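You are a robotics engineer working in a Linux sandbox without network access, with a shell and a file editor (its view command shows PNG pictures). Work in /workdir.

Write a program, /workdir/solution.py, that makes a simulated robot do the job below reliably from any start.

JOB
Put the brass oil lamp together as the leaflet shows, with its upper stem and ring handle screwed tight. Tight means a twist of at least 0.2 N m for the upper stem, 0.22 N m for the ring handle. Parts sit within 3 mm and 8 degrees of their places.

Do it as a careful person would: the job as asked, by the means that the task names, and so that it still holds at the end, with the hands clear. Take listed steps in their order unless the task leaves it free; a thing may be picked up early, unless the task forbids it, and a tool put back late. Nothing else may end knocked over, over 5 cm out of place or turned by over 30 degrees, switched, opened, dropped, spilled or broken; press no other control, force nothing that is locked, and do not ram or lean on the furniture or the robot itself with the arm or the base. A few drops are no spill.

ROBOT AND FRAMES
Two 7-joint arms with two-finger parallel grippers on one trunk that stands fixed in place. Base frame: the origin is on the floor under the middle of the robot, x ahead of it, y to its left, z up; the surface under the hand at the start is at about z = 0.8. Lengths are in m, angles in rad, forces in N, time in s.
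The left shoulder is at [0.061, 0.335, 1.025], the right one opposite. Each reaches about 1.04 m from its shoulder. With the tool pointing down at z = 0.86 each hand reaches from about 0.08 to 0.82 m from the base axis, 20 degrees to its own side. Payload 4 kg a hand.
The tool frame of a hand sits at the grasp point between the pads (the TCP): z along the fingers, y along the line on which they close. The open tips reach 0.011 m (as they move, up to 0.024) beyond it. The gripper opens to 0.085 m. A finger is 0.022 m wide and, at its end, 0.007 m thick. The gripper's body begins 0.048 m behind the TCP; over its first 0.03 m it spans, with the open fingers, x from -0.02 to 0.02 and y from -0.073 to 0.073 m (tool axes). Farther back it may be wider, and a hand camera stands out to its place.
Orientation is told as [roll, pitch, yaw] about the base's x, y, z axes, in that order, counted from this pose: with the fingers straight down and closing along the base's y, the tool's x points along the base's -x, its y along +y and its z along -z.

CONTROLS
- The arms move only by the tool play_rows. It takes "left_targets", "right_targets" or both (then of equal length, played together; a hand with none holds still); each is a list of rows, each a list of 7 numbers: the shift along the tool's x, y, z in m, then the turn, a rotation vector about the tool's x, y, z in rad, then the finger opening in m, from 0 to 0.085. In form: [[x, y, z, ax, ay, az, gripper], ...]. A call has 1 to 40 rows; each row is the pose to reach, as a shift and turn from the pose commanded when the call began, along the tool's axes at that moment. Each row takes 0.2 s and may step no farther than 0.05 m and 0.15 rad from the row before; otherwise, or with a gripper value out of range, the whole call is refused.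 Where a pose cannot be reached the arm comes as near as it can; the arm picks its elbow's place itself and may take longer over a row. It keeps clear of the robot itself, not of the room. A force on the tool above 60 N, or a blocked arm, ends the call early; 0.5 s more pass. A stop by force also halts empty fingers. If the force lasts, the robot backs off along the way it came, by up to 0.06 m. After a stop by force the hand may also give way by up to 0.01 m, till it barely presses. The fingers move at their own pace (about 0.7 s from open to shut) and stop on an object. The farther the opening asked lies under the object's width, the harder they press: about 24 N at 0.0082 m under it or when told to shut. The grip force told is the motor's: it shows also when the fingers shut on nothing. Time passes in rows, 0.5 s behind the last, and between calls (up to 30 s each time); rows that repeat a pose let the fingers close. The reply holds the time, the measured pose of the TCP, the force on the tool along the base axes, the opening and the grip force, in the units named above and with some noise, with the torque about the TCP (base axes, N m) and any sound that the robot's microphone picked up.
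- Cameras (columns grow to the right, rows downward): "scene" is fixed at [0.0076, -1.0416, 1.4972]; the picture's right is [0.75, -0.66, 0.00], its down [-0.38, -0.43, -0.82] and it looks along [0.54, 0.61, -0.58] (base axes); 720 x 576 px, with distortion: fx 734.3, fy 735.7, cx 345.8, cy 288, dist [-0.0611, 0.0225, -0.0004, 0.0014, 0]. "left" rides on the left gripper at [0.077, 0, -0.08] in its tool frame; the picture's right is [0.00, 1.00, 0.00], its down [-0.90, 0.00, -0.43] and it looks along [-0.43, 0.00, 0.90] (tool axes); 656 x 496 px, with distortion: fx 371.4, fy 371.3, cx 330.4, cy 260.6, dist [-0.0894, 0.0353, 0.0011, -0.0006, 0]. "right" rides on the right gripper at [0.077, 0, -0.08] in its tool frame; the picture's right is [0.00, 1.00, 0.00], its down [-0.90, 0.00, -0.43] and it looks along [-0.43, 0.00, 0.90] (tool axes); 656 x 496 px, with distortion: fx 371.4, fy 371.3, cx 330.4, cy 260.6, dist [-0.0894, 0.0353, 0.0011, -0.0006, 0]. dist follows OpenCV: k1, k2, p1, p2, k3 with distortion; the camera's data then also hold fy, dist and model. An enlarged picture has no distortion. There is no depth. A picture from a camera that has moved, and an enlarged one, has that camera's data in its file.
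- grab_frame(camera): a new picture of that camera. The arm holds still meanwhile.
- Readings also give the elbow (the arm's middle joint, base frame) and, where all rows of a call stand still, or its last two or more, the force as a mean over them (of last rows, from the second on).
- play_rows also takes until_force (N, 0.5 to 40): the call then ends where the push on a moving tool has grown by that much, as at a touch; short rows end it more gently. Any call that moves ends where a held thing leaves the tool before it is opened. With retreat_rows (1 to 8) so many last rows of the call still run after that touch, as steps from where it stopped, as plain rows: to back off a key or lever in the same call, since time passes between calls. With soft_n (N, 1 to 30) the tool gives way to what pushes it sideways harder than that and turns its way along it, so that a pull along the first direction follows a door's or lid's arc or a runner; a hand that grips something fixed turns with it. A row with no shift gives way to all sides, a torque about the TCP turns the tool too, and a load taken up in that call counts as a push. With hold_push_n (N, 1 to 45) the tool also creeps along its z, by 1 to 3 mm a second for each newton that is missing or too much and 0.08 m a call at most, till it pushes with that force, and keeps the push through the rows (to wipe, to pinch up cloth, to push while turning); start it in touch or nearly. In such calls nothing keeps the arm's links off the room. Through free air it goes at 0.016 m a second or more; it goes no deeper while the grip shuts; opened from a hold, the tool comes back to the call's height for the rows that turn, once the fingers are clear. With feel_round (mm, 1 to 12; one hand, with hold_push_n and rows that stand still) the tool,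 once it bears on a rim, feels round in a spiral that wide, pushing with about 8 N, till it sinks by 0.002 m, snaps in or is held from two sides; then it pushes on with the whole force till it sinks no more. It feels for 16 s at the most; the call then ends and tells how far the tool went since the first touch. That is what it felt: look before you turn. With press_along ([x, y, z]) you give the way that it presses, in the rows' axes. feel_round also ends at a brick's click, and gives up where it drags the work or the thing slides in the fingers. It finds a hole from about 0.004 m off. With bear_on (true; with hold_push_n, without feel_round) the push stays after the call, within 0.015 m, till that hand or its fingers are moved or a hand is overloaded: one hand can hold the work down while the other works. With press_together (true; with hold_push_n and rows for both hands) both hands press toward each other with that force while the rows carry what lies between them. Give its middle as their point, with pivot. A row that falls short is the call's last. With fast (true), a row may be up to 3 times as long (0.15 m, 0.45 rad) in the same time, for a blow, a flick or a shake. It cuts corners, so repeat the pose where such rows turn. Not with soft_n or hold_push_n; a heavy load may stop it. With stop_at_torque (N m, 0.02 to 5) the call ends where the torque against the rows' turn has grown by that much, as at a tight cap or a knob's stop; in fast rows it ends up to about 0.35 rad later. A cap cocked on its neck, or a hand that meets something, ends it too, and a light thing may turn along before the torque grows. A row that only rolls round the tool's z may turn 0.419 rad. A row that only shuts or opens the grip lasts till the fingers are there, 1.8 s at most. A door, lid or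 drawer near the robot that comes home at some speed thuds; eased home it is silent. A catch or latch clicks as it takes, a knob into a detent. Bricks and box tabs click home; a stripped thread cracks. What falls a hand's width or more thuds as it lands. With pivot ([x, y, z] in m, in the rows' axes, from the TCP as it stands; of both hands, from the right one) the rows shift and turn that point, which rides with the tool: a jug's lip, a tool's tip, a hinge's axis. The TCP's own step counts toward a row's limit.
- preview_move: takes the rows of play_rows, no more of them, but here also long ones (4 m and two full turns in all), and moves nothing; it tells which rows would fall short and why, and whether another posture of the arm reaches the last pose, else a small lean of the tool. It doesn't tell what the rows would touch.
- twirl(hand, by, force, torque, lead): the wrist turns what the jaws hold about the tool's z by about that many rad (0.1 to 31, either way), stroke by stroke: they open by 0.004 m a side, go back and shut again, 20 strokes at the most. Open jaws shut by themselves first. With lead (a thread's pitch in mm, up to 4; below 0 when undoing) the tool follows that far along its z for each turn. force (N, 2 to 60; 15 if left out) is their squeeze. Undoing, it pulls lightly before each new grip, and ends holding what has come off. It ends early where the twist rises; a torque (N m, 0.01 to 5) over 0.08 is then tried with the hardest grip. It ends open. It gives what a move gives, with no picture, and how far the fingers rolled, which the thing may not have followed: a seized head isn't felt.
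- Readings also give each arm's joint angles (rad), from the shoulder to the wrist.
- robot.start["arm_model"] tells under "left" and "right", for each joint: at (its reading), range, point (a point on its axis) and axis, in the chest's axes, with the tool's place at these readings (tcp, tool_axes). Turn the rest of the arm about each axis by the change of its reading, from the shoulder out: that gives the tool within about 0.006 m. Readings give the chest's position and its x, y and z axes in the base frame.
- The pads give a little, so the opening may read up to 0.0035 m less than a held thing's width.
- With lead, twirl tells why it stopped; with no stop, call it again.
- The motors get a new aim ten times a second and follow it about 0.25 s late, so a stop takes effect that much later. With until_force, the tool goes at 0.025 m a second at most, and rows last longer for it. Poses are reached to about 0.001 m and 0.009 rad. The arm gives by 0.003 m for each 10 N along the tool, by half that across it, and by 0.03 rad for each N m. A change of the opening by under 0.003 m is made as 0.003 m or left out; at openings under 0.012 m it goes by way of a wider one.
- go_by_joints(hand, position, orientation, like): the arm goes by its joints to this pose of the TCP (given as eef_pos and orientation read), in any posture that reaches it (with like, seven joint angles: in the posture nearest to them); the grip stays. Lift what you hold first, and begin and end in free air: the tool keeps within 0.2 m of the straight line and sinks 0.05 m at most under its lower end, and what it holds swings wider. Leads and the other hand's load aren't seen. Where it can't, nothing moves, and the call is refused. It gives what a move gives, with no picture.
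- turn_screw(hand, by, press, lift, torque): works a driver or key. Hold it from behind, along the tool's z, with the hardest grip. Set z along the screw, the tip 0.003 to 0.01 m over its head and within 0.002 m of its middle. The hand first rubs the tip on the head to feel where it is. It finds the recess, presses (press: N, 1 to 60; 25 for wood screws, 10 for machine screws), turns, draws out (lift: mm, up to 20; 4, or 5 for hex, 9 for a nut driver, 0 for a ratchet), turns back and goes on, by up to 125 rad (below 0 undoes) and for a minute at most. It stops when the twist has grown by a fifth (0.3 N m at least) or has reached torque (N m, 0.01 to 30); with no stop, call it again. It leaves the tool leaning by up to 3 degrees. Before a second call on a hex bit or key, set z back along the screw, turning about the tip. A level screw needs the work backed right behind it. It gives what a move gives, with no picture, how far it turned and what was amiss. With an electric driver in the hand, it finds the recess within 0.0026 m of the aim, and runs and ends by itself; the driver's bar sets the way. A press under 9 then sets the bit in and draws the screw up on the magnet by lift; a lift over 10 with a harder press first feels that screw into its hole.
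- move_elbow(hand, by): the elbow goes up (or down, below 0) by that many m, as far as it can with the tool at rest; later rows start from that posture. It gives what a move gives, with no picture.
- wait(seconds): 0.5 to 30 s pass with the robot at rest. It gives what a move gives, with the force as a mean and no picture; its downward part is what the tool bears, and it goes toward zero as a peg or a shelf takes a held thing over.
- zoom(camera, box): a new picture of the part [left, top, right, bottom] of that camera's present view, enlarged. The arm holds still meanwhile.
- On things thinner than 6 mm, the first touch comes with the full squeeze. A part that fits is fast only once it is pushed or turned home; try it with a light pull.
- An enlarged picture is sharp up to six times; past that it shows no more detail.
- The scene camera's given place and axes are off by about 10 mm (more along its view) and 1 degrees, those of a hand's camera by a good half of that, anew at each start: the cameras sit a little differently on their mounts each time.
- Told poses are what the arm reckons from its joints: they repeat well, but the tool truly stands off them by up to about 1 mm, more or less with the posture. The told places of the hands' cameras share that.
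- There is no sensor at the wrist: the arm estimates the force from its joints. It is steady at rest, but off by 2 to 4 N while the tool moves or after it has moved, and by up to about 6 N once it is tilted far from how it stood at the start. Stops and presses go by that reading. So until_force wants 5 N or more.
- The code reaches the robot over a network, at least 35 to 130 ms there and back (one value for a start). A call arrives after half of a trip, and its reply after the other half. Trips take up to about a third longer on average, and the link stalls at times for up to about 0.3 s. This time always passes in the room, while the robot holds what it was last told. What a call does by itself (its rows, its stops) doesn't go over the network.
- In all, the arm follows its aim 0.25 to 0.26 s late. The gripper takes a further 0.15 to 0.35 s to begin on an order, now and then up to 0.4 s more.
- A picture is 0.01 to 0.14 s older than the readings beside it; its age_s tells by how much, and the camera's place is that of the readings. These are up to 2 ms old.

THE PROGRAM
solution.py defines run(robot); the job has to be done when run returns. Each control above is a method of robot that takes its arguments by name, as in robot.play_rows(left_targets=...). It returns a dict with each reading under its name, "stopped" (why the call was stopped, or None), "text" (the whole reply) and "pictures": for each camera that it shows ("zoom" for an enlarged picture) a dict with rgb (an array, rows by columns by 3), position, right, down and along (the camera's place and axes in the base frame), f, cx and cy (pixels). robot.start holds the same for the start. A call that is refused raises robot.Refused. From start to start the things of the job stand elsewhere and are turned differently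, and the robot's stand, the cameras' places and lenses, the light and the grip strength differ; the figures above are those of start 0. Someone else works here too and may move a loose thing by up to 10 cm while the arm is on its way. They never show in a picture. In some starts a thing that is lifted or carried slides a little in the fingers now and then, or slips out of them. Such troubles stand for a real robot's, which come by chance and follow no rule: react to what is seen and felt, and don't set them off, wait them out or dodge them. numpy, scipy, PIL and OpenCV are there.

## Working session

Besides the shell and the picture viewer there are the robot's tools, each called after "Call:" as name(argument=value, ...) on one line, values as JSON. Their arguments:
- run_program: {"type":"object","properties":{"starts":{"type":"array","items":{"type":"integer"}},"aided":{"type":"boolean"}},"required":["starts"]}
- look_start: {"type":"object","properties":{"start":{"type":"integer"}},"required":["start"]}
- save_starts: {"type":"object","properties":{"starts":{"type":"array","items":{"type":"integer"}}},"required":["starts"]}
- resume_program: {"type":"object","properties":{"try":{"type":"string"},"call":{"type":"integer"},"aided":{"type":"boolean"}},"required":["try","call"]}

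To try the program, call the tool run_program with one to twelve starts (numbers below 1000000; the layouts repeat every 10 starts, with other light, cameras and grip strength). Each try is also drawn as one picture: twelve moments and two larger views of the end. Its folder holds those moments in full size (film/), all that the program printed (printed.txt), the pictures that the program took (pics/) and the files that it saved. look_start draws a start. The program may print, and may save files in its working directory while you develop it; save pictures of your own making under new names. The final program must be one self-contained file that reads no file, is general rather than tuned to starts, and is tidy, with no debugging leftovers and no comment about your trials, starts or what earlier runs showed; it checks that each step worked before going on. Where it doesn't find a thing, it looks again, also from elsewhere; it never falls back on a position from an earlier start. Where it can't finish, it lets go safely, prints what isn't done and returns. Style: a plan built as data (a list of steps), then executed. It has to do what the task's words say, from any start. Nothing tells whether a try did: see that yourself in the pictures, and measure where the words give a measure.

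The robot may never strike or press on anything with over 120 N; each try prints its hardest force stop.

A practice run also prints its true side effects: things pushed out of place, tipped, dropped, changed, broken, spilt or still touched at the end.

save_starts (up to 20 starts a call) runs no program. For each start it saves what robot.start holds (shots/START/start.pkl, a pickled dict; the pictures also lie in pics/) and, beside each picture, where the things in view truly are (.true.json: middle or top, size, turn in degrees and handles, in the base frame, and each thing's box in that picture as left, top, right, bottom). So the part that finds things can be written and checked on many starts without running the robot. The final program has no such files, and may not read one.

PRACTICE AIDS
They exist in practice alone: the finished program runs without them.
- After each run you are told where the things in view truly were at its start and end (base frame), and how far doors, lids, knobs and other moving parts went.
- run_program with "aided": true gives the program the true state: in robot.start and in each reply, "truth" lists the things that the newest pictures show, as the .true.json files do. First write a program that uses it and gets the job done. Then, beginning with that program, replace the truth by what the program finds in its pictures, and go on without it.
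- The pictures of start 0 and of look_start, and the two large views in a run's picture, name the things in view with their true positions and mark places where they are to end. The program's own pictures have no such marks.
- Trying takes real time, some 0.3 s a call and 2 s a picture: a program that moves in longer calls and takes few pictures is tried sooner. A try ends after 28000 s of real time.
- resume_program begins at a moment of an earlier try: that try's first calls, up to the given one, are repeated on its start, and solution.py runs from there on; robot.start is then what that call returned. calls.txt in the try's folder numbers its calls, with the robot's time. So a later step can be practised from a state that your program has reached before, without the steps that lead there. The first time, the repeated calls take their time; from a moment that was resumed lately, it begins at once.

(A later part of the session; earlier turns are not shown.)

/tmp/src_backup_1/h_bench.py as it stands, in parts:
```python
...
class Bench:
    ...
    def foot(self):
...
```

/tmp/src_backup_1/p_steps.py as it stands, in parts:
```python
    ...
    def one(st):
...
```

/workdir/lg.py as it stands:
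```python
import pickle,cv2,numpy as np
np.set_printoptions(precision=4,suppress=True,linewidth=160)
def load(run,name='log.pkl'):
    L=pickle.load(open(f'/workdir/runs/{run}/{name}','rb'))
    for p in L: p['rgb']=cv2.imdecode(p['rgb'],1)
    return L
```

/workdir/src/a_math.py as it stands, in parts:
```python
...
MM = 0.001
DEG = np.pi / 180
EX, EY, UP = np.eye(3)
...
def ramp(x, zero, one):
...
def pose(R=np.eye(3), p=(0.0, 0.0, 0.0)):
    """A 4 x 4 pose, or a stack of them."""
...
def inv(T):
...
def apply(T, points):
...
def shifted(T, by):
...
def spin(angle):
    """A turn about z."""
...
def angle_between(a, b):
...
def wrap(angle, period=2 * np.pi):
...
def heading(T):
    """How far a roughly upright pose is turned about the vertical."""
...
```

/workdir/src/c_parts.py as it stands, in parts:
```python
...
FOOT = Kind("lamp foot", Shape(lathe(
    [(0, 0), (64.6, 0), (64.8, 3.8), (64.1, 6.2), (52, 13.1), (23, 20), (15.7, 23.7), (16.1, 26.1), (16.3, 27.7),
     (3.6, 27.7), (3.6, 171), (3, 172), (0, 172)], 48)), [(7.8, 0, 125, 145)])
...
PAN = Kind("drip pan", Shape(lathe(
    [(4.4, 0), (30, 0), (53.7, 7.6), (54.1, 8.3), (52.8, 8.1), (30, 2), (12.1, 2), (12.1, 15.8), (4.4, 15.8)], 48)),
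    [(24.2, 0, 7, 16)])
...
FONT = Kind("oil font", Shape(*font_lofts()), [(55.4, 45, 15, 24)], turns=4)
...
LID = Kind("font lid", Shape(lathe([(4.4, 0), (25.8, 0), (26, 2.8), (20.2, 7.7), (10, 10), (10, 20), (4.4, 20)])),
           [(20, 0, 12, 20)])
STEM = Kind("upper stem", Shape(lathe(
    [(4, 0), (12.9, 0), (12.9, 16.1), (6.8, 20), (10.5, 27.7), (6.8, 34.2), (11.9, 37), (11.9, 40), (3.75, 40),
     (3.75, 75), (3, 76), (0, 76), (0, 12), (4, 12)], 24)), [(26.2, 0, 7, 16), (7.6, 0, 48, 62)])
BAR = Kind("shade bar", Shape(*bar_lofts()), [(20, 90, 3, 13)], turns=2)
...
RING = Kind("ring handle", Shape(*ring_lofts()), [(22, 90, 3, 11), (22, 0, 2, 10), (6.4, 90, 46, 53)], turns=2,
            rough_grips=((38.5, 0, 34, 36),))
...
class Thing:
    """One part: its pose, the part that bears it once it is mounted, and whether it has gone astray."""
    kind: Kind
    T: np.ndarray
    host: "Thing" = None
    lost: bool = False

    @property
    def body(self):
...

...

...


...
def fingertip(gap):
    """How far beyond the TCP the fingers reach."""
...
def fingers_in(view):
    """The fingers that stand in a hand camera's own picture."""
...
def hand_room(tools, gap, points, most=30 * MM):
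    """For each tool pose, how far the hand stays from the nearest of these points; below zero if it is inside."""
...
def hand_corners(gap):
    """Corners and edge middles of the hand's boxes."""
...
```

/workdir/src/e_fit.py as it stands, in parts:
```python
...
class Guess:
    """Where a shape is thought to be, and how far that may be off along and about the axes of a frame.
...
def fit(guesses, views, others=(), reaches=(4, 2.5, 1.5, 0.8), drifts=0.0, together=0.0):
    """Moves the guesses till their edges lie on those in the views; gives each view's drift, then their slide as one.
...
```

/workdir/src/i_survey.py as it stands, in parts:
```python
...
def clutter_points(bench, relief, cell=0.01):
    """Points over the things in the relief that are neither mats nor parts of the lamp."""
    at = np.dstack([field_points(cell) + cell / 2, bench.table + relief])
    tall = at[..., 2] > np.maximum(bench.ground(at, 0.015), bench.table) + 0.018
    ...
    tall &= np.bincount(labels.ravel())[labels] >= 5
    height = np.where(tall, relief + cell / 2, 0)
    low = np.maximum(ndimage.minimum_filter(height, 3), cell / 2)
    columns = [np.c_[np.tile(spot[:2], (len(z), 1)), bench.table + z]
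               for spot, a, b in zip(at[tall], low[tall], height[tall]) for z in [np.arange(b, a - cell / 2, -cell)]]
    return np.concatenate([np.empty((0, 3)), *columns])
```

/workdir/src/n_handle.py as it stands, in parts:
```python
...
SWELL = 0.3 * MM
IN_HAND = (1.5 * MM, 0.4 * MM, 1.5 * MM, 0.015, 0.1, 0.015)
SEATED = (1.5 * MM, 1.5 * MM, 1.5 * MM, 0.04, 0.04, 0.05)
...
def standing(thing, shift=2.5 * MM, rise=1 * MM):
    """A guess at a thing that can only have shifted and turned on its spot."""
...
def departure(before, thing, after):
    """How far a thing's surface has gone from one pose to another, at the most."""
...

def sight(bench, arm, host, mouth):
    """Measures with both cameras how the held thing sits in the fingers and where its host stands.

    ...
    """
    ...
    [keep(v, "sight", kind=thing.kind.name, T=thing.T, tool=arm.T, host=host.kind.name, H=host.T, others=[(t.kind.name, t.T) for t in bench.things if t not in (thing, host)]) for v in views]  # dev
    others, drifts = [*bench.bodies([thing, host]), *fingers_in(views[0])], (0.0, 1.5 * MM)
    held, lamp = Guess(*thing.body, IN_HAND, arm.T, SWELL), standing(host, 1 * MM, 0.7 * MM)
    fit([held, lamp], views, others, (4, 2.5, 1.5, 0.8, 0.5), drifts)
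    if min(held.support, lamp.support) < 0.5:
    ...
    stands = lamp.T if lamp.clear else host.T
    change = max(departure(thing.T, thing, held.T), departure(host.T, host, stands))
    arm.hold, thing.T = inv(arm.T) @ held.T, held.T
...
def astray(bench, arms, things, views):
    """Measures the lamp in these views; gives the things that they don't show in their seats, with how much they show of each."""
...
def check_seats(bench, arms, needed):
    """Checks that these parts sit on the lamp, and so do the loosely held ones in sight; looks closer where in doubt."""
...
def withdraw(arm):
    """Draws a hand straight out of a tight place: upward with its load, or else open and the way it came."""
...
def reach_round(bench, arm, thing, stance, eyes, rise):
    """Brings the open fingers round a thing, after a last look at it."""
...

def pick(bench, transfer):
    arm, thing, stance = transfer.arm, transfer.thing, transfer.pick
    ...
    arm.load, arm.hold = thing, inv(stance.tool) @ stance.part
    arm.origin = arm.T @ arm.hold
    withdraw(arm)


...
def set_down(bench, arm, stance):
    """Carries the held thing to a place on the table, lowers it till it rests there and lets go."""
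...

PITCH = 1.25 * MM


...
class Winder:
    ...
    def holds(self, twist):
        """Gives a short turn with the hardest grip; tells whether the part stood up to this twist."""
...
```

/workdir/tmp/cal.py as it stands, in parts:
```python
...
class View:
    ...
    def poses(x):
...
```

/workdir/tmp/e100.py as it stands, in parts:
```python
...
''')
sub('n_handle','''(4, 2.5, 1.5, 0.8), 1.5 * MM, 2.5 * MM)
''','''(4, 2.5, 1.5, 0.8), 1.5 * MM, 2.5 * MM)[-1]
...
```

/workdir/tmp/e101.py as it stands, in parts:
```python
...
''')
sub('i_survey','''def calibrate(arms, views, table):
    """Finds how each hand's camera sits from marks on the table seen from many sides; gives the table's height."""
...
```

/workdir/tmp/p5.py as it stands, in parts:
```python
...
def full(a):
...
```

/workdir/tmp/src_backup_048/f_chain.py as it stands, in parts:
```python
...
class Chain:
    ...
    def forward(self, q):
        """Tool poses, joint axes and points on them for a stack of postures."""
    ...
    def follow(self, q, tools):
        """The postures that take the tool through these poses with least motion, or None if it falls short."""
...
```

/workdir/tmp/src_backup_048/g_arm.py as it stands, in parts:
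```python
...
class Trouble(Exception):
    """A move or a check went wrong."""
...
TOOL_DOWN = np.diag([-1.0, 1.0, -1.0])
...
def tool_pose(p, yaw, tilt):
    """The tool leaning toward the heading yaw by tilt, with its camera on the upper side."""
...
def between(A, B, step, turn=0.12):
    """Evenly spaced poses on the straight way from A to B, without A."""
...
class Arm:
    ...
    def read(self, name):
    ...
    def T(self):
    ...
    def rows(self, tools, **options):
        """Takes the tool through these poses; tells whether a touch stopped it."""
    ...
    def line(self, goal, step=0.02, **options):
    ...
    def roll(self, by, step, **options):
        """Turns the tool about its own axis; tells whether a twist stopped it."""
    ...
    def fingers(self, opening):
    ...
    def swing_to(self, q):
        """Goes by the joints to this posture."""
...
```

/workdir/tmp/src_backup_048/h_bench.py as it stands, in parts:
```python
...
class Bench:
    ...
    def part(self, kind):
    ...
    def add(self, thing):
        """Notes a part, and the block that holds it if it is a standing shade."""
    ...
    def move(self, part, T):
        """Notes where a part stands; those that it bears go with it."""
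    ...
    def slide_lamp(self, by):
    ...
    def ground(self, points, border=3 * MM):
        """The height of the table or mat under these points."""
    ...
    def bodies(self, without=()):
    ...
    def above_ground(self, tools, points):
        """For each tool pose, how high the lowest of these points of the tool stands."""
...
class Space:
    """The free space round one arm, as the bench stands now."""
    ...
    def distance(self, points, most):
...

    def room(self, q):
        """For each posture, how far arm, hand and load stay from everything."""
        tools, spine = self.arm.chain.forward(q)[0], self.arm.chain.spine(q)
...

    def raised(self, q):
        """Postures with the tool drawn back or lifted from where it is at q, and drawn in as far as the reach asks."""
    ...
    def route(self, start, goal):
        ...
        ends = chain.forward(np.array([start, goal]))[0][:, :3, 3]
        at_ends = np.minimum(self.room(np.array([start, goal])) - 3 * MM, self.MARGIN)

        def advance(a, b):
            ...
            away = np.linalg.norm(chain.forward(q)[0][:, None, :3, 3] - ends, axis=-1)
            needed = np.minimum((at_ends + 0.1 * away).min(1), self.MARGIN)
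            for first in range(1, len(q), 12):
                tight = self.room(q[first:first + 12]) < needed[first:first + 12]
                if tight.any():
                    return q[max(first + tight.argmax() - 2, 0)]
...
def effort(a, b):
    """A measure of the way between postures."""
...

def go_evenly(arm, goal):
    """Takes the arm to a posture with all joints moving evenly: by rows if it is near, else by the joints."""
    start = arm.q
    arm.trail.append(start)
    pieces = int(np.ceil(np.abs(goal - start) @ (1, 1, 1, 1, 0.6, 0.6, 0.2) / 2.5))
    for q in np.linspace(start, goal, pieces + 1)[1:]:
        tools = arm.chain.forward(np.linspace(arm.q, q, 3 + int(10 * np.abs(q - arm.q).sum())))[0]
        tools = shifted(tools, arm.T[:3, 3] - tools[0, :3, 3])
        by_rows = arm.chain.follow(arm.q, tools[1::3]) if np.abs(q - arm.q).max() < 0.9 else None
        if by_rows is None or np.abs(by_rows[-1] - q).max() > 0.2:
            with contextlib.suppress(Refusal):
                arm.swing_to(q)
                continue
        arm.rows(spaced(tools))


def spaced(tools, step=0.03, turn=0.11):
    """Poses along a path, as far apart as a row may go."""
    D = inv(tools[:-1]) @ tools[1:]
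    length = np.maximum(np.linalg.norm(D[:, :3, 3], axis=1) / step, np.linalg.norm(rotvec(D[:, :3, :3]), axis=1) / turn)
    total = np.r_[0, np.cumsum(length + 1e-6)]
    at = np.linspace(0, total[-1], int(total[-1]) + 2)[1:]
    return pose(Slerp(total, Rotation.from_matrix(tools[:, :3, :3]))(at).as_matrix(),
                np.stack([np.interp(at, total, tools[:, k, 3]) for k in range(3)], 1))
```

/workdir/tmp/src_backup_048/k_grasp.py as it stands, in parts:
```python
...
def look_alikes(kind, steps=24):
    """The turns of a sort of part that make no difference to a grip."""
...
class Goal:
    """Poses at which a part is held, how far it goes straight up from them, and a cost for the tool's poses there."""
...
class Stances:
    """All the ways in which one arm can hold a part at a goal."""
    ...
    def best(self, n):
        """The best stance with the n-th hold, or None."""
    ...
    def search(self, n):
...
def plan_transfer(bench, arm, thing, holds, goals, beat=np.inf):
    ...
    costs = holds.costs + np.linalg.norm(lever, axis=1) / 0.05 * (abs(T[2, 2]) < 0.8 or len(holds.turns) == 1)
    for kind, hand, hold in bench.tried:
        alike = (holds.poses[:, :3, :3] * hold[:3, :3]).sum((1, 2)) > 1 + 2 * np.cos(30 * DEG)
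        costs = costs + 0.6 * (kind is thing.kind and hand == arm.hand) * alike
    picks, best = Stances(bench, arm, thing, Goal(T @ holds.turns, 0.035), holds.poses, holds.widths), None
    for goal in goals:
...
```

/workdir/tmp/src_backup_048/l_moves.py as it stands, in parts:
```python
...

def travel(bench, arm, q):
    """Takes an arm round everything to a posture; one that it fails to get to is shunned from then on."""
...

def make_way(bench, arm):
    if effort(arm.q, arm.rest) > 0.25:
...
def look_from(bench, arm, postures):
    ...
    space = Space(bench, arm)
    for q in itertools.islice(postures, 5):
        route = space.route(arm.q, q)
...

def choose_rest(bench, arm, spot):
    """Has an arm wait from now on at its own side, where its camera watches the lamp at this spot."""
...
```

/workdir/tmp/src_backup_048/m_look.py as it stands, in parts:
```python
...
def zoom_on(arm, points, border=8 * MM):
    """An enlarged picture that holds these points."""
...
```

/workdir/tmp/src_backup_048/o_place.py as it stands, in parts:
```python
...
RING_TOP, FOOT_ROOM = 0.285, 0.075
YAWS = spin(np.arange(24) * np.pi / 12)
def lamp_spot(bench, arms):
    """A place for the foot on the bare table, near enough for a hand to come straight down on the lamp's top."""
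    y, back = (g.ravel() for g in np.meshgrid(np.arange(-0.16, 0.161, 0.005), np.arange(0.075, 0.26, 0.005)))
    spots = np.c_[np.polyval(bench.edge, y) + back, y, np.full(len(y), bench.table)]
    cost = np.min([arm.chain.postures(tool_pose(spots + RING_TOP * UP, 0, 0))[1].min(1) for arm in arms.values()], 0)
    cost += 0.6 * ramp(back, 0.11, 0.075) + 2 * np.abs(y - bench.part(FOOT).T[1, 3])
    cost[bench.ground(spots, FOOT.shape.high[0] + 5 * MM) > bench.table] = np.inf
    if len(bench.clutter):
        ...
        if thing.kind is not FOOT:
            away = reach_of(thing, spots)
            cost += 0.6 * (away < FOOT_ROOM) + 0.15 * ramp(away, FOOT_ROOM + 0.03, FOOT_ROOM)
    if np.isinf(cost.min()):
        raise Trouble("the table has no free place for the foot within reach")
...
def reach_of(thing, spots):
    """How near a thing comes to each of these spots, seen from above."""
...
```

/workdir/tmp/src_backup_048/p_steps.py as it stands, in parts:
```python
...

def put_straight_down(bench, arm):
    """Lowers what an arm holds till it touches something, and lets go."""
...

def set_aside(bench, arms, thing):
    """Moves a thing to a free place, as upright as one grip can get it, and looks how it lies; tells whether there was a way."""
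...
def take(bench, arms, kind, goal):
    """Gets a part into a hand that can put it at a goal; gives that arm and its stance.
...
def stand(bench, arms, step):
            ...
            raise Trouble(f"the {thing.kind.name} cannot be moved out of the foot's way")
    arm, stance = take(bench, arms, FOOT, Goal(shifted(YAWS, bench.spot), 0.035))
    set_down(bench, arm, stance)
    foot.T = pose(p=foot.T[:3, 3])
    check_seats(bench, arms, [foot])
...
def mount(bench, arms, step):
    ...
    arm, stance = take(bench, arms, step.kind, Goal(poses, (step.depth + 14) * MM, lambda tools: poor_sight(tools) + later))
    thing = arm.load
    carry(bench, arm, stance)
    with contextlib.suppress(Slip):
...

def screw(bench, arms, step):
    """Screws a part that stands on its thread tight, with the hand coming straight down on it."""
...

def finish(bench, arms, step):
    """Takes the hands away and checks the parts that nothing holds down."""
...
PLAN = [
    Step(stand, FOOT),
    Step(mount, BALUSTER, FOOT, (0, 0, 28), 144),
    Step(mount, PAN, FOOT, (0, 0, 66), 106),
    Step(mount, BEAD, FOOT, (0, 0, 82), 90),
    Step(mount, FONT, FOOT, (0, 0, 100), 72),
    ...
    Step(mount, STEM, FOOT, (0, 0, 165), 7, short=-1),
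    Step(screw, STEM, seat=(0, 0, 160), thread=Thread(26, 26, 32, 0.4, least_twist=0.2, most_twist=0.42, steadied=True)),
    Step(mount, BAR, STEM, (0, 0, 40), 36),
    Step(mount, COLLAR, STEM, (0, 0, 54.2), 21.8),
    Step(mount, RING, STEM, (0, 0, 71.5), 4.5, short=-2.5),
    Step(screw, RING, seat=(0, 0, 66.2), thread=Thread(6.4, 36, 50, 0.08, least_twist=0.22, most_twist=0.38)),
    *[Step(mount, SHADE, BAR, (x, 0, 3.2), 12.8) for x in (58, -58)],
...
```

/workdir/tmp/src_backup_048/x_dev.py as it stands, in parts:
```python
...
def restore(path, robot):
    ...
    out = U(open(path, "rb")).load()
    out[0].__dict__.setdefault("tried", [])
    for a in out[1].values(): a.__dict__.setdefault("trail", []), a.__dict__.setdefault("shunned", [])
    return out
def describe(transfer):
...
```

```bash
cd /workdir && cat > tmp/e102.py <<'EOF'
from tmp.ed import *
# ---- route
cut('h_bench','''    def room(self, q):
''','''    def raised(self, q):''','''    def rooms(self, q):
        """How far hand, load and arm stay from the things and from the ground, in rows with a column for each posture."""
        tools, spine = self.arm.chain.forward(q)[0], self.arm.chain.spine(q)
        load = self.load @ np.swapaxes(tools[:, :3, :3], 1, 2) + tools[:, None, :3, 3]
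        return np.array([hand_room(tools, self.gap, self.points), self.distance(load, 0.03),
                         self.bench.above_ground(tools, np.r_[hand_corners(self.gap), self.load]) - self.headroom,
                         self.distance(spine, 0.1) - 0.06, (spine[..., 2] - self.bench.ground(spine)).min(1) - 0.06])

    def room(self, q):
        return self.rooms(q).min(0)

''')
sub('h_bench','''        at_ends = np.minimum(self.room(np.array([start, goal])) - 3 * MM, self.MARGIN)
''','''        rooms = self.rooms(np.array([start, goal]))[:, None]
        at_ends = np.minimum(rooms, np.maximum(rooms.min(0), 8 * MM)) - 3 * MM
        widening = 0.1 + 0.3 * ramp(at_ends, 0, -20 * MM)
''')
sub('h_bench','''            needed = np.minimum((at_ends + 0.1 * away).min(1), self.MARGIN)
            for first in range(1, len(q), 12):
                tight = self.room(q[first:first + 12]) < needed[first:first + 12]
''','''            needed = np.minimum((at_ends + widening * away).min(2), self.MARGIN)
            for first in range(1, len(q), 12):
                tight = (self.rooms(q[first:first + 12]) < needed[:, first:first + 12]).any(0)
''')
cut('h_bench','''def go_evenly(arm, goal):''','''def spaced(''','''def go_evenly(arm, goal):
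    """Takes the arm towards a posture with all joints moving evenly; tells whether it has kept to that way."""
    start = arm.q
    arm.trail.append(start)
    pieces = int(np.ceil(np.abs(goal - start) @ (1, 1, 1, 1, 0.6, 0.6, 0.2) / 2.5))
    for q in np.linspace(start, goal, pieces + 1)[1:]:
        hop(arm, q)
        if effort(arm.q, q) > 0.4:
            note("strayed", arm.q - q)  # dev
            return False
    return True


def hop(arm, q):
    """Goes to a posture by rows if they lead there as well, else by the joints."""
    tools = arm.chain.forward(np.linspace(arm.q, q, 3 + int(10 * np.abs(q - arm.q).sum())))[0]
    tools = shifted(tools, arm.T[:3, 3] - tools[0, :3, 3])
    by_rows = arm.chain.follow(arm.q, tools[1::3]) if np.abs(q - arm.q).max() < 0.9 else None
    if by_rows is None or np.abs(by_rows[-1] - q).max() > 0.2:
        with contextlib.suppress(Refusal):
            return arm.swing_to(q)
    arm.rows(spaced(tools))


''')
cut('l_moves','''def travel(bench, arm, q):''','''def make_way(''','''def find_way(space, q):
    """Takes an arm round everything to a posture's tool pose, by a new way whenever it strays; tells whether there was one."""
    arm, goal = space.arm, space.arm.chain.forward(q[None])[0][0]
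    for _ in range(4):
        route = space.route(arm.q, q)
        if route is None:
            break
        if all(go_evenly(arm, node) for node in route[1:]) or len(between(arm.T, goal, 0.015)) == 1:
            return True
    return False


def travel(bench, arm, q):
    """Takes an arm to a posture; one that it fails to get to is shunned from then on."""
    try:
        if not find_way(Space(bench, arm), q):
            raise Trouble("there is no free way for the arm")
    except Trouble as trouble:
        arm.shunned += [] if isinstance(trouble, Slip) else [q]
        raise


''')
cut('l_moves','''    for q in itertools.islice(postures, 5):''','''def choose_rest(''','''    return any(find_way(space, q) for q in itertools.islice(postures, 5))


''')
# ---- leaflet's back
sub('i_survey','''    """Points over the things in the relief that are neither mats nor parts of the lamp."""
''','''    """Points over the things in the relief that are neither mats nor parts of the lamp, and over the unseen backs of high ones."""
''')
sub('i_survey','''    height = np.where(tall, relief + cell / 2, 0)
''','''    height = np.where(tall, relief + cell / 2, 0)
    height = np.maximum(height, ndimage.maximum_filter1d(height * (height > 0.15), 5, axis=0, origin=2))
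    tall = height > 0
''')
sub('k_grasp','''    for kind, hand, hold in bench.tried:
        alike = (holds.poses[:, :3, :3] * hold[:3, :3]).sum((1, 2)) > 1 + 2 * np.cos(30 * DEG)
        costs = costs + 0.6 * (kind is thing.kind and hand == arm.hand) * alike
''','''    tried = sum((holds.poses[:, :3, :3] * hold[:3, :3]).sum((1, 2)) > 1 + 2 * np.cos(30 * DEG)
                for kind, hand, hold in bench.tried if kind is thing.kind and hand == arm.hand)
    costs = costs + 0.6 * tried ** 2
''')
# ---- sight
sub('n_handle','IN_HAND = (1.5 * MM, 0.4 * MM,','IN_HAND = (1.5 * MM, 0.6 * MM,')
sub('n_handle','''def sight(bench, arm, host, mouth):
''','''def line_up(bench, thing, held, views):
    """Slides the lamp and the second camera to where two views show its larger parts; a thin rod alone is easily mistaken."""
    parts = [part for part in bench.things if part not in bench.loose and part.kind in (FOOT, PAN, FONT, LID, STEM, BAR)]
    guesses = [standing(part, 0.6 * MM, 0.7 * MM) for part in parts]
    others = bench.bodies([thing, *parts]) + fingers_in(views[0])
    _, drift, slid = fit([held, *guesses], views, others, (5, 3, 1.5, 0.8), (0.0, 2 * MM), 2 * MM)
    note("line up", slid / MM, drift / MM, [guess.support for guess in guesses])  # dev
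    if any(guess.clear for guess in guesses):
        bench.slide_lamp(slid)
        views[1].T = shifted(views[1].T, -drift)


def sight(bench, arm, host, mouth):
''')
sub('n_handle','''    thing = arm.load
    views = [zoom_on(eye, np.r_''','''    thing, stood = arm.load, host.T
    views = [zoom_on(eye, np.r_''')
sub('n_handle','''    others, drifts = [*bench.bodies([thing, host]), *fingers_in(views[0])], (0.0, 1.5 * MM)
    held, lamp = Guess(*thing.body, IN_HAND, arm.T, SWELL), standing(host, 1 * MM, 0.7 * MM)
''','''    held, drifts = Guess(*thing.body, IN_HAND, arm.T, SWELL), (0.0, 1.5 * MM)
    if host.kind in (FOOT, STEM):
        line_up(bench, thing, held, views)
    lamp, others = standing(host, 1 * MM, 0.7 * MM), bench.bodies([thing, host]) + fingers_in(views[0])
''')
sub('n_handle','departure(host.T, host, stands))','departure(stood, host, stands))')
# ---- slid on lifting
sub('n_handle','''    arm.origin = arm.T @ arm.hold
    withdraw(arm)
''','''    arm.origin, gap = arm.T @ arm.hold, arm.gap
    withdraw(arm)
    if abs(arm.gap - gap) > 2.5 * MM:
        thing.lost = True
        put_straight_down(bench, arm)
        raise Trouble(f"the {thing.kind.name} has slid in the fingers")
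''')
import re
s=open('/workdir/src/p_steps.py').read()
i=s.index('def put_straight_down');j=s.index('def set_aside');f=s[i:j]
open('/workdir/src/p_steps.py','w').write(s[:i]+s[j:])
sub('n_handle','def pick(bench, transfer):',f+'def pick(bench, transfer):')
EOF
python3 -m tmp.e102; python3 -c "
from scipy import ndimage;import numpy as np
a=np.zeros(12);a[4]=1;print(ndimage.maximum_filter1d(a,5,origin=2))"; cat src/f_chain.py | sed -n 1,97p
```

```text
[0. 0. 0. 0. 1. 1. 1. 1. 1. 0. 0. 0.]


# ---------------------------------------------------------------- an arm's kinematics

def euler_zyz(R):
    """Both sets of z-y-z angles of rotations, along a new next to last axis."""
    a, c = np.arctan2(R[..., 1, 2], R[..., 0, 2]), np.arctan2(R[..., 2, 1], -R[..., 2, 0])
    b = np.arccos(np.clip(R[..., 2, 2], -1, 1))
    return np.stack([np.stack([a, b, c], -1), np.stack([a + np.pi, -b, c + np.pi], -1)], -2)


class Chain:
    """Seven joints: a shoulder and a wrist of three each, with an elbow between."""
    SWIVELS = np.linspace(-0.6, 1.2, 7)

    def __init__(self, model, chest, side):
        T = np.eye(4)
        axes, points = [], []
        for axis, point, angle in zip(unit(model["axis"]), np.array(model["point"]), model["at"]):
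            axes.append(T[:3, :3] @ axis)
            points.append(apply(T, point))
            T = T @ pose(p=point) @ pose(rot(-angle * axis)) @ pose(p=-point)
        self.home = T @ pose(rot(rotvec(np.array(model["tool_axes"]).T)), model["tcp"])
        self.axes, self.points, self.chest, self.side = np.array(axes), np.array(points), chest, side
        self.limit = np.array(model["range"])
        self.upper, self.fore, self.hand = np.diff([*self.points[[1, 3, 5], 2], self.home[2, 3]])
        self.shoulder = np.array([*self.points[0, :2], self.points[1, 2]])

    def forward(self, q):
        """Tool poses, joint axes and points on them for a stack of postures."""
        R, t = np.tile(self.chest[:3, :3], (len(q), 1, 1)), np.tile(self.chest[:3, 3], (len(q), 1))
        turns = rot((q[..., None] * self.axes).reshape(-1, 3)).reshape(-1, 7, 3, 3)
        axes, points = np.empty((2, len(q), 7, 3))
        for j in range(7):
            axes[:, j], points[:, j] = R @ self.axes[j], R @ self.points[j] + t
            R = R @ turns[:, j]
            t = points[:, j] - R @ self.points[j]
        return pose(R, t) @ self.home, axes, points

    def strain(self, q):
        """How awkward postures are; endless beyond the joints' ranges."""
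        spare = np.minimum(q - self.limit[:, 0], self.limit[:, 1] - q)
        cost = (ramp(spare, 0.7, 0.1) ** 2).sum(-1) + 0.4 * ramp(np.abs(q[..., 5]), 0.4, 0.1)
        cost += 0.03 * (q[..., [0, 2, 4, 6]] ** 2).sum(-1)
        return np.where((spare > (0.1, 0.1, 0.1, 0.22, 0.1, 0.1, 0.1)).all(-1), cost, np.inf)

    def crowding(self, elbow, wrist):
        """A cost for an elbow or wrist, in the chest's frame, that comes near the trunk or over to the other arm's side."""
        near = np.maximum(ramp(elbow[..., 1] * self.side, 0.27, 0.15) * ramp(elbow[..., 0], 0.38, 0.28),
                          ramp(wrist[..., 1] * self.side, 0.34, 0.24) * ramp(wrist[..., 0], 0.28, 0.19))
        near = np.maximum(near, ramp(wrist[..., 1] * self.side, -0.03, -0.22))
        return np.where(near < 1, 2 * near ** 2, np.inf)

    def postures(self, tools):
        """For each tool pose, postures that reach it to a few mm, and how awkward each is."""
        T = inv(self.chest) @ tools
        wrist = T[:, :3, 3] - self.hand * T[:, :3, 2] - self.shoulder
        along = unit(wrist)[:, None]
        bend = np.arccos(np.clip(((wrist ** 2).sum(1) - self.upper ** 2 - self.fore ** 2) / (2 * self.upper * self.fore), -1, 1))
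        lift = np.arctan2(self.fore * np.sin(bend), self.upper + self.fore * np.cos(bend))[:, None, None]
        above = unit(UP - along * along[..., 2:])
        out = np.cos(self.SWIVELS)[:, None] * above + np.sin(self.SWIVELS)[:, None] * self.side * np.cross(above, along)
        z, y = np.cos(lift) * along + np.sin(lift) * out, np.cross(out, along)
        upper = np.stack([np.cross(y, z), y, z], -1)
        fore = upper @ rot(np.outer(bend, EY))[:, None]
        q = np.empty((len(T), len(self.SWIVELS), 2, 2, 7))
        q[..., :3], q[..., 3] = euler_zyz(upper)[:, :, :, None], bend[:, None, None, None]
        q[..., 4:] = euler_zyz(np.swapaxes(fore, -1, -2) @ (T[:, :3, :3] @ self.home[:3, :3].T)[:, None])[:, :, None]
        q = wrap(q * np.sign(self.axes.sum(1)))
        crowded = self.crowding(self.shoulder + self.upper * z, (self.shoulder + wrist)[:, None])
        cost = self.strain(q) + (0.35 * (self.SWIVELS - 0.3) ** 2 + crowded)[..., None, None]
        return q.reshape(len(T), -1, 7), cost.reshape(len(T), -1)

    def follow(self, q, tools):
        """The postures that take the tool through these poses with least motion, or None if it falls short."""
        path = []
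        for goal in tools:
            for _ in range(14):
                (T,), (axes,), (points,) = self.forward(q[None])
                error = np.r_[goal[:3, 3] - T[:3, 3], 0.3 * rotvec(goal[:3, :3] @ T[:3, :3].T)]
                if np.linalg.norm(error) < 0.3 * MM:
                    break
                J = np.c_[np.cross(axes, T[:3, 3] - points), 0.3 * axes].T
                step = J.T @ np.linalg.solve(J @ J.T + 5e-5 * np.eye(6), error)
                q = q + step * min(1, 0.3 / np.abs(step).max())
            else:
                return None
            if (q < self.limit[:, 0] + 0.04).any() or (q > self.limit[:, 1] - 0.04).any():
                return None
            path.append(q)

    def spine(self, q):
        """Points along the upper arm and the forearm for a stack of postures."""
        shoulder, elbow, wrist = np.moveaxis(self.forward(q)[2][:, [1, 3, 5], None], 1, 0)
        share = np.linspace(0, 1, 8)[:, None]
        return np.concatenate([shoulder + (elbow - shoulder) * share[3:], elbow + (wrist - elbow) * share[1:]], 1)
```

```bash
cd /workdir && python3 - <<'EOF'
import glob,re
n=0
for f in sorted(glob.glob('runs/048_start*/log.txt')+glob.glob('runs/036_start*/log.txt')):
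    L=open(f).read().split('\n')
    for i,l in enumerate(L):
        if ' gripped ' in l:
            g=float(l.split('gripped')[1].split()[0]);m=re.search(r'gap ([\d.]+)/',L[i+1])
            kind=next((x for x in L[i::-1] if ' pick ' in x),'').split(' pick ')[-1][:12]
            if m and 'play_rows' in L[i+1]:
                n+=1
                if abs(float(m[1])-g)>0.9: print(f[5:16],l.split()[1],kind,g,m[1])
print(n)
EOF
```

```text
036_start57 653 fluted colla 28.0 0.0
048_start60 863 ring handle  22.9 0.0
048_start63 173 baluster lef 32.6 25.6
048_start66 400 upper stem r 8.2 0.0
048_start66 467 upper stem r 30.0 0.0
048_start69 231 brass bead l 26.4 0.0
048_start69 664 ring handle  21.6 0.0
318
```

```bash
cd /workdir && cat > tmp/e103.py <<'EOF'
from tmp.ed import *
sub('n_handle','if abs(arm.gap - gap) > 2.5 * MM:','if abs(arm.gap - gap) > 1.8 * MM:')
sub('c_parts','''    """One part: its pose, the part that bears it once it is mounted, and whether it has gone astray."""
''','''    """One part: its pose, the part that bears it once mounted, whether it has gone astray, and the turns that it was screwed."""
''')
sub('c_parts','''    lost: bool = False
''','''    lost: bool = False
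    wound: float = 0.0
''')
cut('n_handle','PITCH = 1.25 * MM\n',None,'''PITCH, THREAD_TURNS = 1.25 * MM, 4.0


@dataclass
class Brace:
    """Where the free hand holds the lamp from the side, in mm, and from which headings about the radius, in degrees."""
    kind: Kind
    at: tuple
    width: float
    headings: tuple


@dataclass
class Thread:
    """How a part is screwed. Lengths are in mm, twists in N m.

    width: what the pads hold; span: what the open fingers turn round; height: the TCP's over the part's underside;
    pace: the roll in each row while the part runs free.
    """
    width: float
    span: float
    height: float
    pace: float
    least_twist: float
    most_twist: float
    brace: Brace


class Winder:
    """A hand that stands over a threaded part with its open fingers round it, and follows it down to its seat."""

    def __init__(self, arm, thing, thread, seat):
        self.arm, self.thing, self.thread = arm, thing, thread
        self.axis, self.lowest = arm.T[:2, 3], seat[2] + thread.height * MM

    @property
    def turns_left(self):
        return THREAD_TURNS - self.thing.wound

    def stroke(self, grip, by, pace, limit):
        """Grips, rolls clockwise (or back, if by is below 0) and opens again; tells whether a twist of limit stopped the roll."""
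        arm = self.arm
        if arm.roll_left < min(by + 0.4, np.pi - 0.3):
            arm.roll(-np.pi, 0.4)
            arm.line(pose(arm.T[:3, :3], (*self.axis, self.lowest + PITCH * max(self.turns_left, 0))))
        arm.fingers(grip)
        if abs(arm.gap - self.thread.width * MM) > 4.5 * MM:
            raise Trouble("the fingers have lost the part that they turn")
        start = arm.T
        stopped = arm.roll(min(by, arm.roll_left - 0.4), pace, stop_at_torque=limit)
        turned = angle_between(start[:3, 0], arm.T[:3, 0])
        self.thing.wound += np.sign(by) * turned / (2 * np.pi)
        if turned > 2.4:
            self.axis = (start + arm.T)[:2, 3] / 2
        moment, gap, force, z = arm.read("moment")[2], arm.gap, arm.read("finger_force"), arm.T[2, 3]  # dev
        arm.fingers(arm.stance.opening)
        note("wring", by, limit, stopped, turned, "twist", moment - arm.read("moment")[2], self.axis / MM, (z - self.lowest) / MM, "wound", self.thing.wound, gap / MM, force)  # dev
        spy(arm)  # dev
        return stopped

    def ease(self):
        """Undoes the part by a quarter turn if it has been wound home before."""
        if self.turns_left < 0.3:
            self.thing.wound = THREAD_TURNS
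            self.stroke(0.0, -np.pi / 2, 0.04, 2 * self.thread.most_twist)

    def holds(self, twist):
        """Gives a short turn with the hardest grip; tells whether the part stood up to this twist."""
        return self.stroke(0.0, 0.6, 0.03, twist)

    def tighten(self):
        """Turns a seated part as tight as the pads can without harm; tells whether that is well over what is needed."""
        enough, most = self.thread.least_twist + 0.05, self.thread.most_twist
        return self.holds(enough) and (self.holds(most) or (self.turns_left < -0.15 and self.holds(enough)))

    def wind_home(self):
        """Turns the part by half turns with a light grip till it seats, then tightens it; tells whether it got tight.

        The arm's estimate of the twist wanders, so a stop counts only near the thread's end or if it comes again and again.
        """
        thread, stalls = self.thread, 0
        for _ in range(24):
            before = self.turns_left
            stopped = self.stroke((thread.width - 3) * MM, np.pi, thread.pace, thread.least_twist + 0.05)
            stalls = stalls + 1 if before - self.turns_left < 0.05 else 0
            if (self.turns_left < (0.2 if stopped else -0.1) or stalls > 2) and self.tighten():
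                return True
        return False


def bracing(bench, arm, brace):
    """The best stance in which an arm can brace the lamp, or None."""
    thing, width = bench.part(brace.kind), brace.width * MM
    yaws, tilts = np.reshape(np.meshgrid(np.add(180, brace.headings), (80, 90, 100)), (2, -1)) * DEG
    holds = tool_pose(np.multiply(brace.at, MM), yaws, tilts) @ pose(p=(6 * MM - fingertip(width)) * UP)
    stances = Stances(bench, arm, thing, Goal(thing.T @ look_alikes(thing.kind), 0.0), holds, [width + 3 * MM] * len(holds))
    return min(filter(None, map(stances.best, range(len(holds)))), key=lambda stance: stance.cost, default=None)


def hold_still(bench, arm, brace):
    """Has a hand hold a part of the lamp so that it neither rattles nor turns along; tells whether there was a way to."""
    stance = bracing(bench, arm, brace)
    note("steady", stance and (stance.cost, stance.tool[:3, 2], stance.opening))  # dev
    if stance:
        reach_round(bench, arm, bench.part(brace.kind), stance, [arm], 0.2 * MM)
        arm.fingers(0)
        note("braced", arm.gap / MM, arm.read("finger_force"), arm.read("force"))  # dev
    return bool(stance)


def bar_skew(bench):
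    """By how much the bar is turned from the nearest two of the font's arms."""
    return wrap(4 * heading(bench.part(BAR).T @ inv(bench.part(FONT).T))) / 4


def line_up_bar(bench, arm):
    """Has the hand that holds the bar turn it in line with the font's arms."""
    bar, start = bench.part(BAR), arm.T
    note("skew", bar_skew(bench) / DEG)  # dev
    turns = spin(np.linspace(0, -bar_skew(bench), 2 + int(abs(bar_skew(bench)) / 0.03))[1:])
    arm.rows(bar.T @ turns @ inv(bar.T) @ start, until_force=8)
    bench.move(bar, bar.T @ spin(heading(arm.T @ inv(start))))
''')
cut('p_steps','def screw(bench, arms, step):','def finish(','''def winding_stance(bench, arms, thing, thread):
    """The arm that best comes straight down on a threaded part while the other braces the lamp, and its stance."""
    hold, goal, options = pose(TOOL_DOWN, thread.height * MM * UP), Goal(thing.T @ look_alikes(thing.kind), 0.0), []
    for arm in arms.values():
        stance = Stances(bench, arm, thing, goal, hold[None], [thread.span * MM]).best(0)
        if stance:
            brace = bracing(bench, arm.other, thread.brace)
            note("screw", arm.hand, stance.cost, stance.q_back, "brace", brace and brace.cost)  # dev
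            options.append((stance.cost + (0.5 * brace.cost if brace else 4), arm, stance))
    if not options:
        raise Trouble(f"no hand can come down on the {thing.kind.name}")
    return min(options, key=lambda option: option[0])[1:]


def screw(bench, arms, step):
    """Screws a part that stands on its thread tight; the bar under the ring handle is kept in line meanwhile."""
    thing, thread = bench.part(step.kind), step.thread
    arm, stance = winding_stance(bench, arms, thing, thread)
    reach_round(bench, arm, thing, stance, [arm, arm.other], 2 * MM)
    start, seat = arm.T, apply(thing.host.T, np.array(step.seat) * MM)
    winder = Winder(arm, thing, thread, seat)
    if hold_still(bench, arm.other, thread.brace) and thing.kind is RING:
        winder.ease()
        line_up_bar(bench, arm.other)
    try:
        tight = winder.wind_home()
    finally:
        turned = spin(heading(arm.T @ inv(start)) if thing.kind.turns else 0.0)
        thing.T = shifted(pose(thing.T[:3, :3]) @ turned, seat + PITCH * max(winder.turns_left, 0) * UP)
    withdraw(arm.other)
    withdraw(arm)
    if not tight:
        raise Trouble(f"the {thing.kind.name} does not get tight")
    check_seats(bench, arms, [thing])
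    if thing.kind is RING and abs(bar_skew(bench)) > 7 * DEG:
        raise Trouble("the bar is out of line")
    thing.kind is RING and note("skew", bar_skew(bench) / DEG)  # dev
    return thing


''')
sub('p_steps','''thread=Thread(26, 26, 32, 0.4, least_twist=0.2, most_twist=0.42, steadied=True)),''','''thread=Thread(
        26, 26, 32, 0.4, least_twist=0.2, most_twist=0.42, brace=Brace(FONT, (58, 0, 29), 18, tuple(range(-40, 41, 10))))),''')
sub('p_steps','''thread=Thread(6.4, 36, 50, 0.08, least_twist=0.22, most_twist=0.38)),''','''thread=Thread(
        6.4, 36, 50, 0.08, least_twist=0.22, most_twist=0.38, brace=Brace(BAR, (58, 0, 8), 24.4, (0,)))),''')
sub('x_dev','''    out[0].__dict__.setdefault("tried", [])
''','''    out[0].__dict__.setdefault("tried", [])
    for t in out[0].things: t.__dict__.setdefault("wound", 0.0)
''')
# ---- foot near enough
sub('o_place','''    """A place for the foot on the bare table, near enough for a hand to come straight down on the lamp's top."""
''','''    """A place for the foot on the bare table, near enough for a hand to come straight down on the lamp's top.

    Where the foot stands now will do if that is nearly as good as any.
    """
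''')
sub('o_place','''    spots = np.c_[np.polyval(bench.edge, y) + back, y, np.full(len(y), bench.table)]
''','''    spots = np.c_[np.polyval(bench.edge, y) + back, y, np.full(len(y), bench.table)]
    away = np.linalg.norm(spots - bench.part(FOOT).T[:3, 3], axis=1)
''')
sub('o_place','''    cost += 0.6 * ramp(back, 0.11, 0.075) + 2 * np.abs(y - bench.part(FOOT).T[1, 3])
''','''    cost += 0.6 * ramp(back, 0.11, 0.075) + 2 * np.abs(y - bench.part(FOOT).T[1, 3]) - 0.2 * (away < 4 * MM)
''')
sub('o_place','''            away = reach_of(thing, spots)
            cost += 0.6 * (away < FOOT_ROOM) + 0.15 * ramp(away, FOOT_ROOM + 0.03, FOOT_ROOM)
''','''            room = reach_of(thing, spots)
            cost += 0.6 * (room < FOOT_ROOM) + 0.15 * ramp(room, FOOT_ROOM + 0.03, FOOT_ROOM)
''')
sub('p_steps','''    arm, stance = take(bench, arms, FOOT, Goal(shifted(YAWS, bench.spot), 0.035))
    set_down(bench, arm, stance)
''','''    if np.linalg.norm(foot.T[:3, 3] - bench.spot) > 5 * MM:
        set_down(bench, *take(bench, arms, FOOT, Goal(shifted(YAWS, bench.spot), 0.035)))
''')
EOF
python3 -m tmp.e103; cat > tmp/t64.py <<'EOF'
from dev import *
import dev
dev.VERBOSE=True
for s in sys.argv[1:]:
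    f=glob.glob(f'runs/{s}/state_*_s13.pkl')+glob.glob(f'runs/{s}/state_*_s14.pkl')
    if not f: continue
    b,arms=restore(sorted(f)[-1],None)
    ring=b.part(RING)
    print(s,sorted(f)[-1][-12:],'bar',round(heading(b.part(BAR).T)/DEG),'skew %.1f'%(bar_skew(b)/DEG),b.spot[:2].round(2))
    for a in arms.values():
        st=bracing(b,a,PLAN[15].thread.brace)
        print('    ',a.hand,st and (round(st.cost,2),st.tool[:3,2].round(2),round(st.opening*1000)))
for f in sorted(glob.glob('runs/048_start60/state_*_trouble.pkl'))[:1]: pass
EOF
python3 -m tmp.t64 048_start6{0,1,2,4,5,6,9} 036_start5{0,2,4,5,6,7,8,9}
```

```text
048_start60 0963_s14.pkl bar 138 skew 4.4 [ 0.56 -0.09]
     left None
     right None
048_start61 0646_s14.pkl bar 172 skew 4.4 [ 0.59 -0.03]
     left (np.float64(2.33), array([ 0.98, -0.14, -0.17]), 45)
     right (np.float64(2.61), array([ 0.98, -0.14, -0.17]), 45)
048_start62 0707_s14.pkl bar 157 skew 6.5 [ 0.59 -0.04]
     left None
     right None
048_start64 0707_s14.pkl bar 139 skew 4.4 [ 0.61 -0.09]
     left (np.float64(0.92), array([ 0.74, -0.65, -0.17]), 45)
     right None
048_start65 0588_s14.pkl bar 167 skew 3.2 [0.56 0.1 ]
     left None
     right None
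048_start66 0680_s13.pkl bar 170 skew 4.6 [0.61 0.07]
     left None
     right (np.float64(2.01), array([ 0.97, -0.18, -0.17]), 45)
048_start69 0796_s14.pkl bar 152 skew 3.4 [0.56 0.07]
     left None
     right None
036_start50 0615_s14.pkl bar -126 skew 4.0 [ 0.57 -0.03]
     left None
     right None
036_start52 0721_s14.pkl bar 155 skew 4.0 [ 0.59 -0.04]
     left None
     right None
036_start54 0594_s13.pkl bar -135 skew 4.2 [ 0.61 -0.09]
     left None
     right None
036_start55 0833_s14.pkl bar -138 skew 3.9 [0.54 0.08]
     left None
     right None
036_start56 0769_s14.pkl bar 97 skew 4.1 [0.61 0.07]
     left (np.float64(0.35), array([ 0.12, -0.99,  0.  ]), 45)
     right (np.float64(0.35), array([-0.12,  0.98, -0.17]), 45)
036_start57 0786_s14.pkl bar -140 skew -0.7 [ 0.59 -0.04]
     left None
     right None
036_start58 0708_s14.pkl bar -116 skew 3.8 [0.61 0.12]
     left None
     right (np.float64(0.16), array([ 0.43,  0.89, -0.17]), 45)
036_start59 0737_s14.pkl bar -123 skew 4.1 [0.56 0.07]
     left (np.float64(2.21), array([-0.53, -0.83, -0.17]), 45)
     right (np.float64(0.86), array([0.53, 0.83, 0.17]), 45)
```

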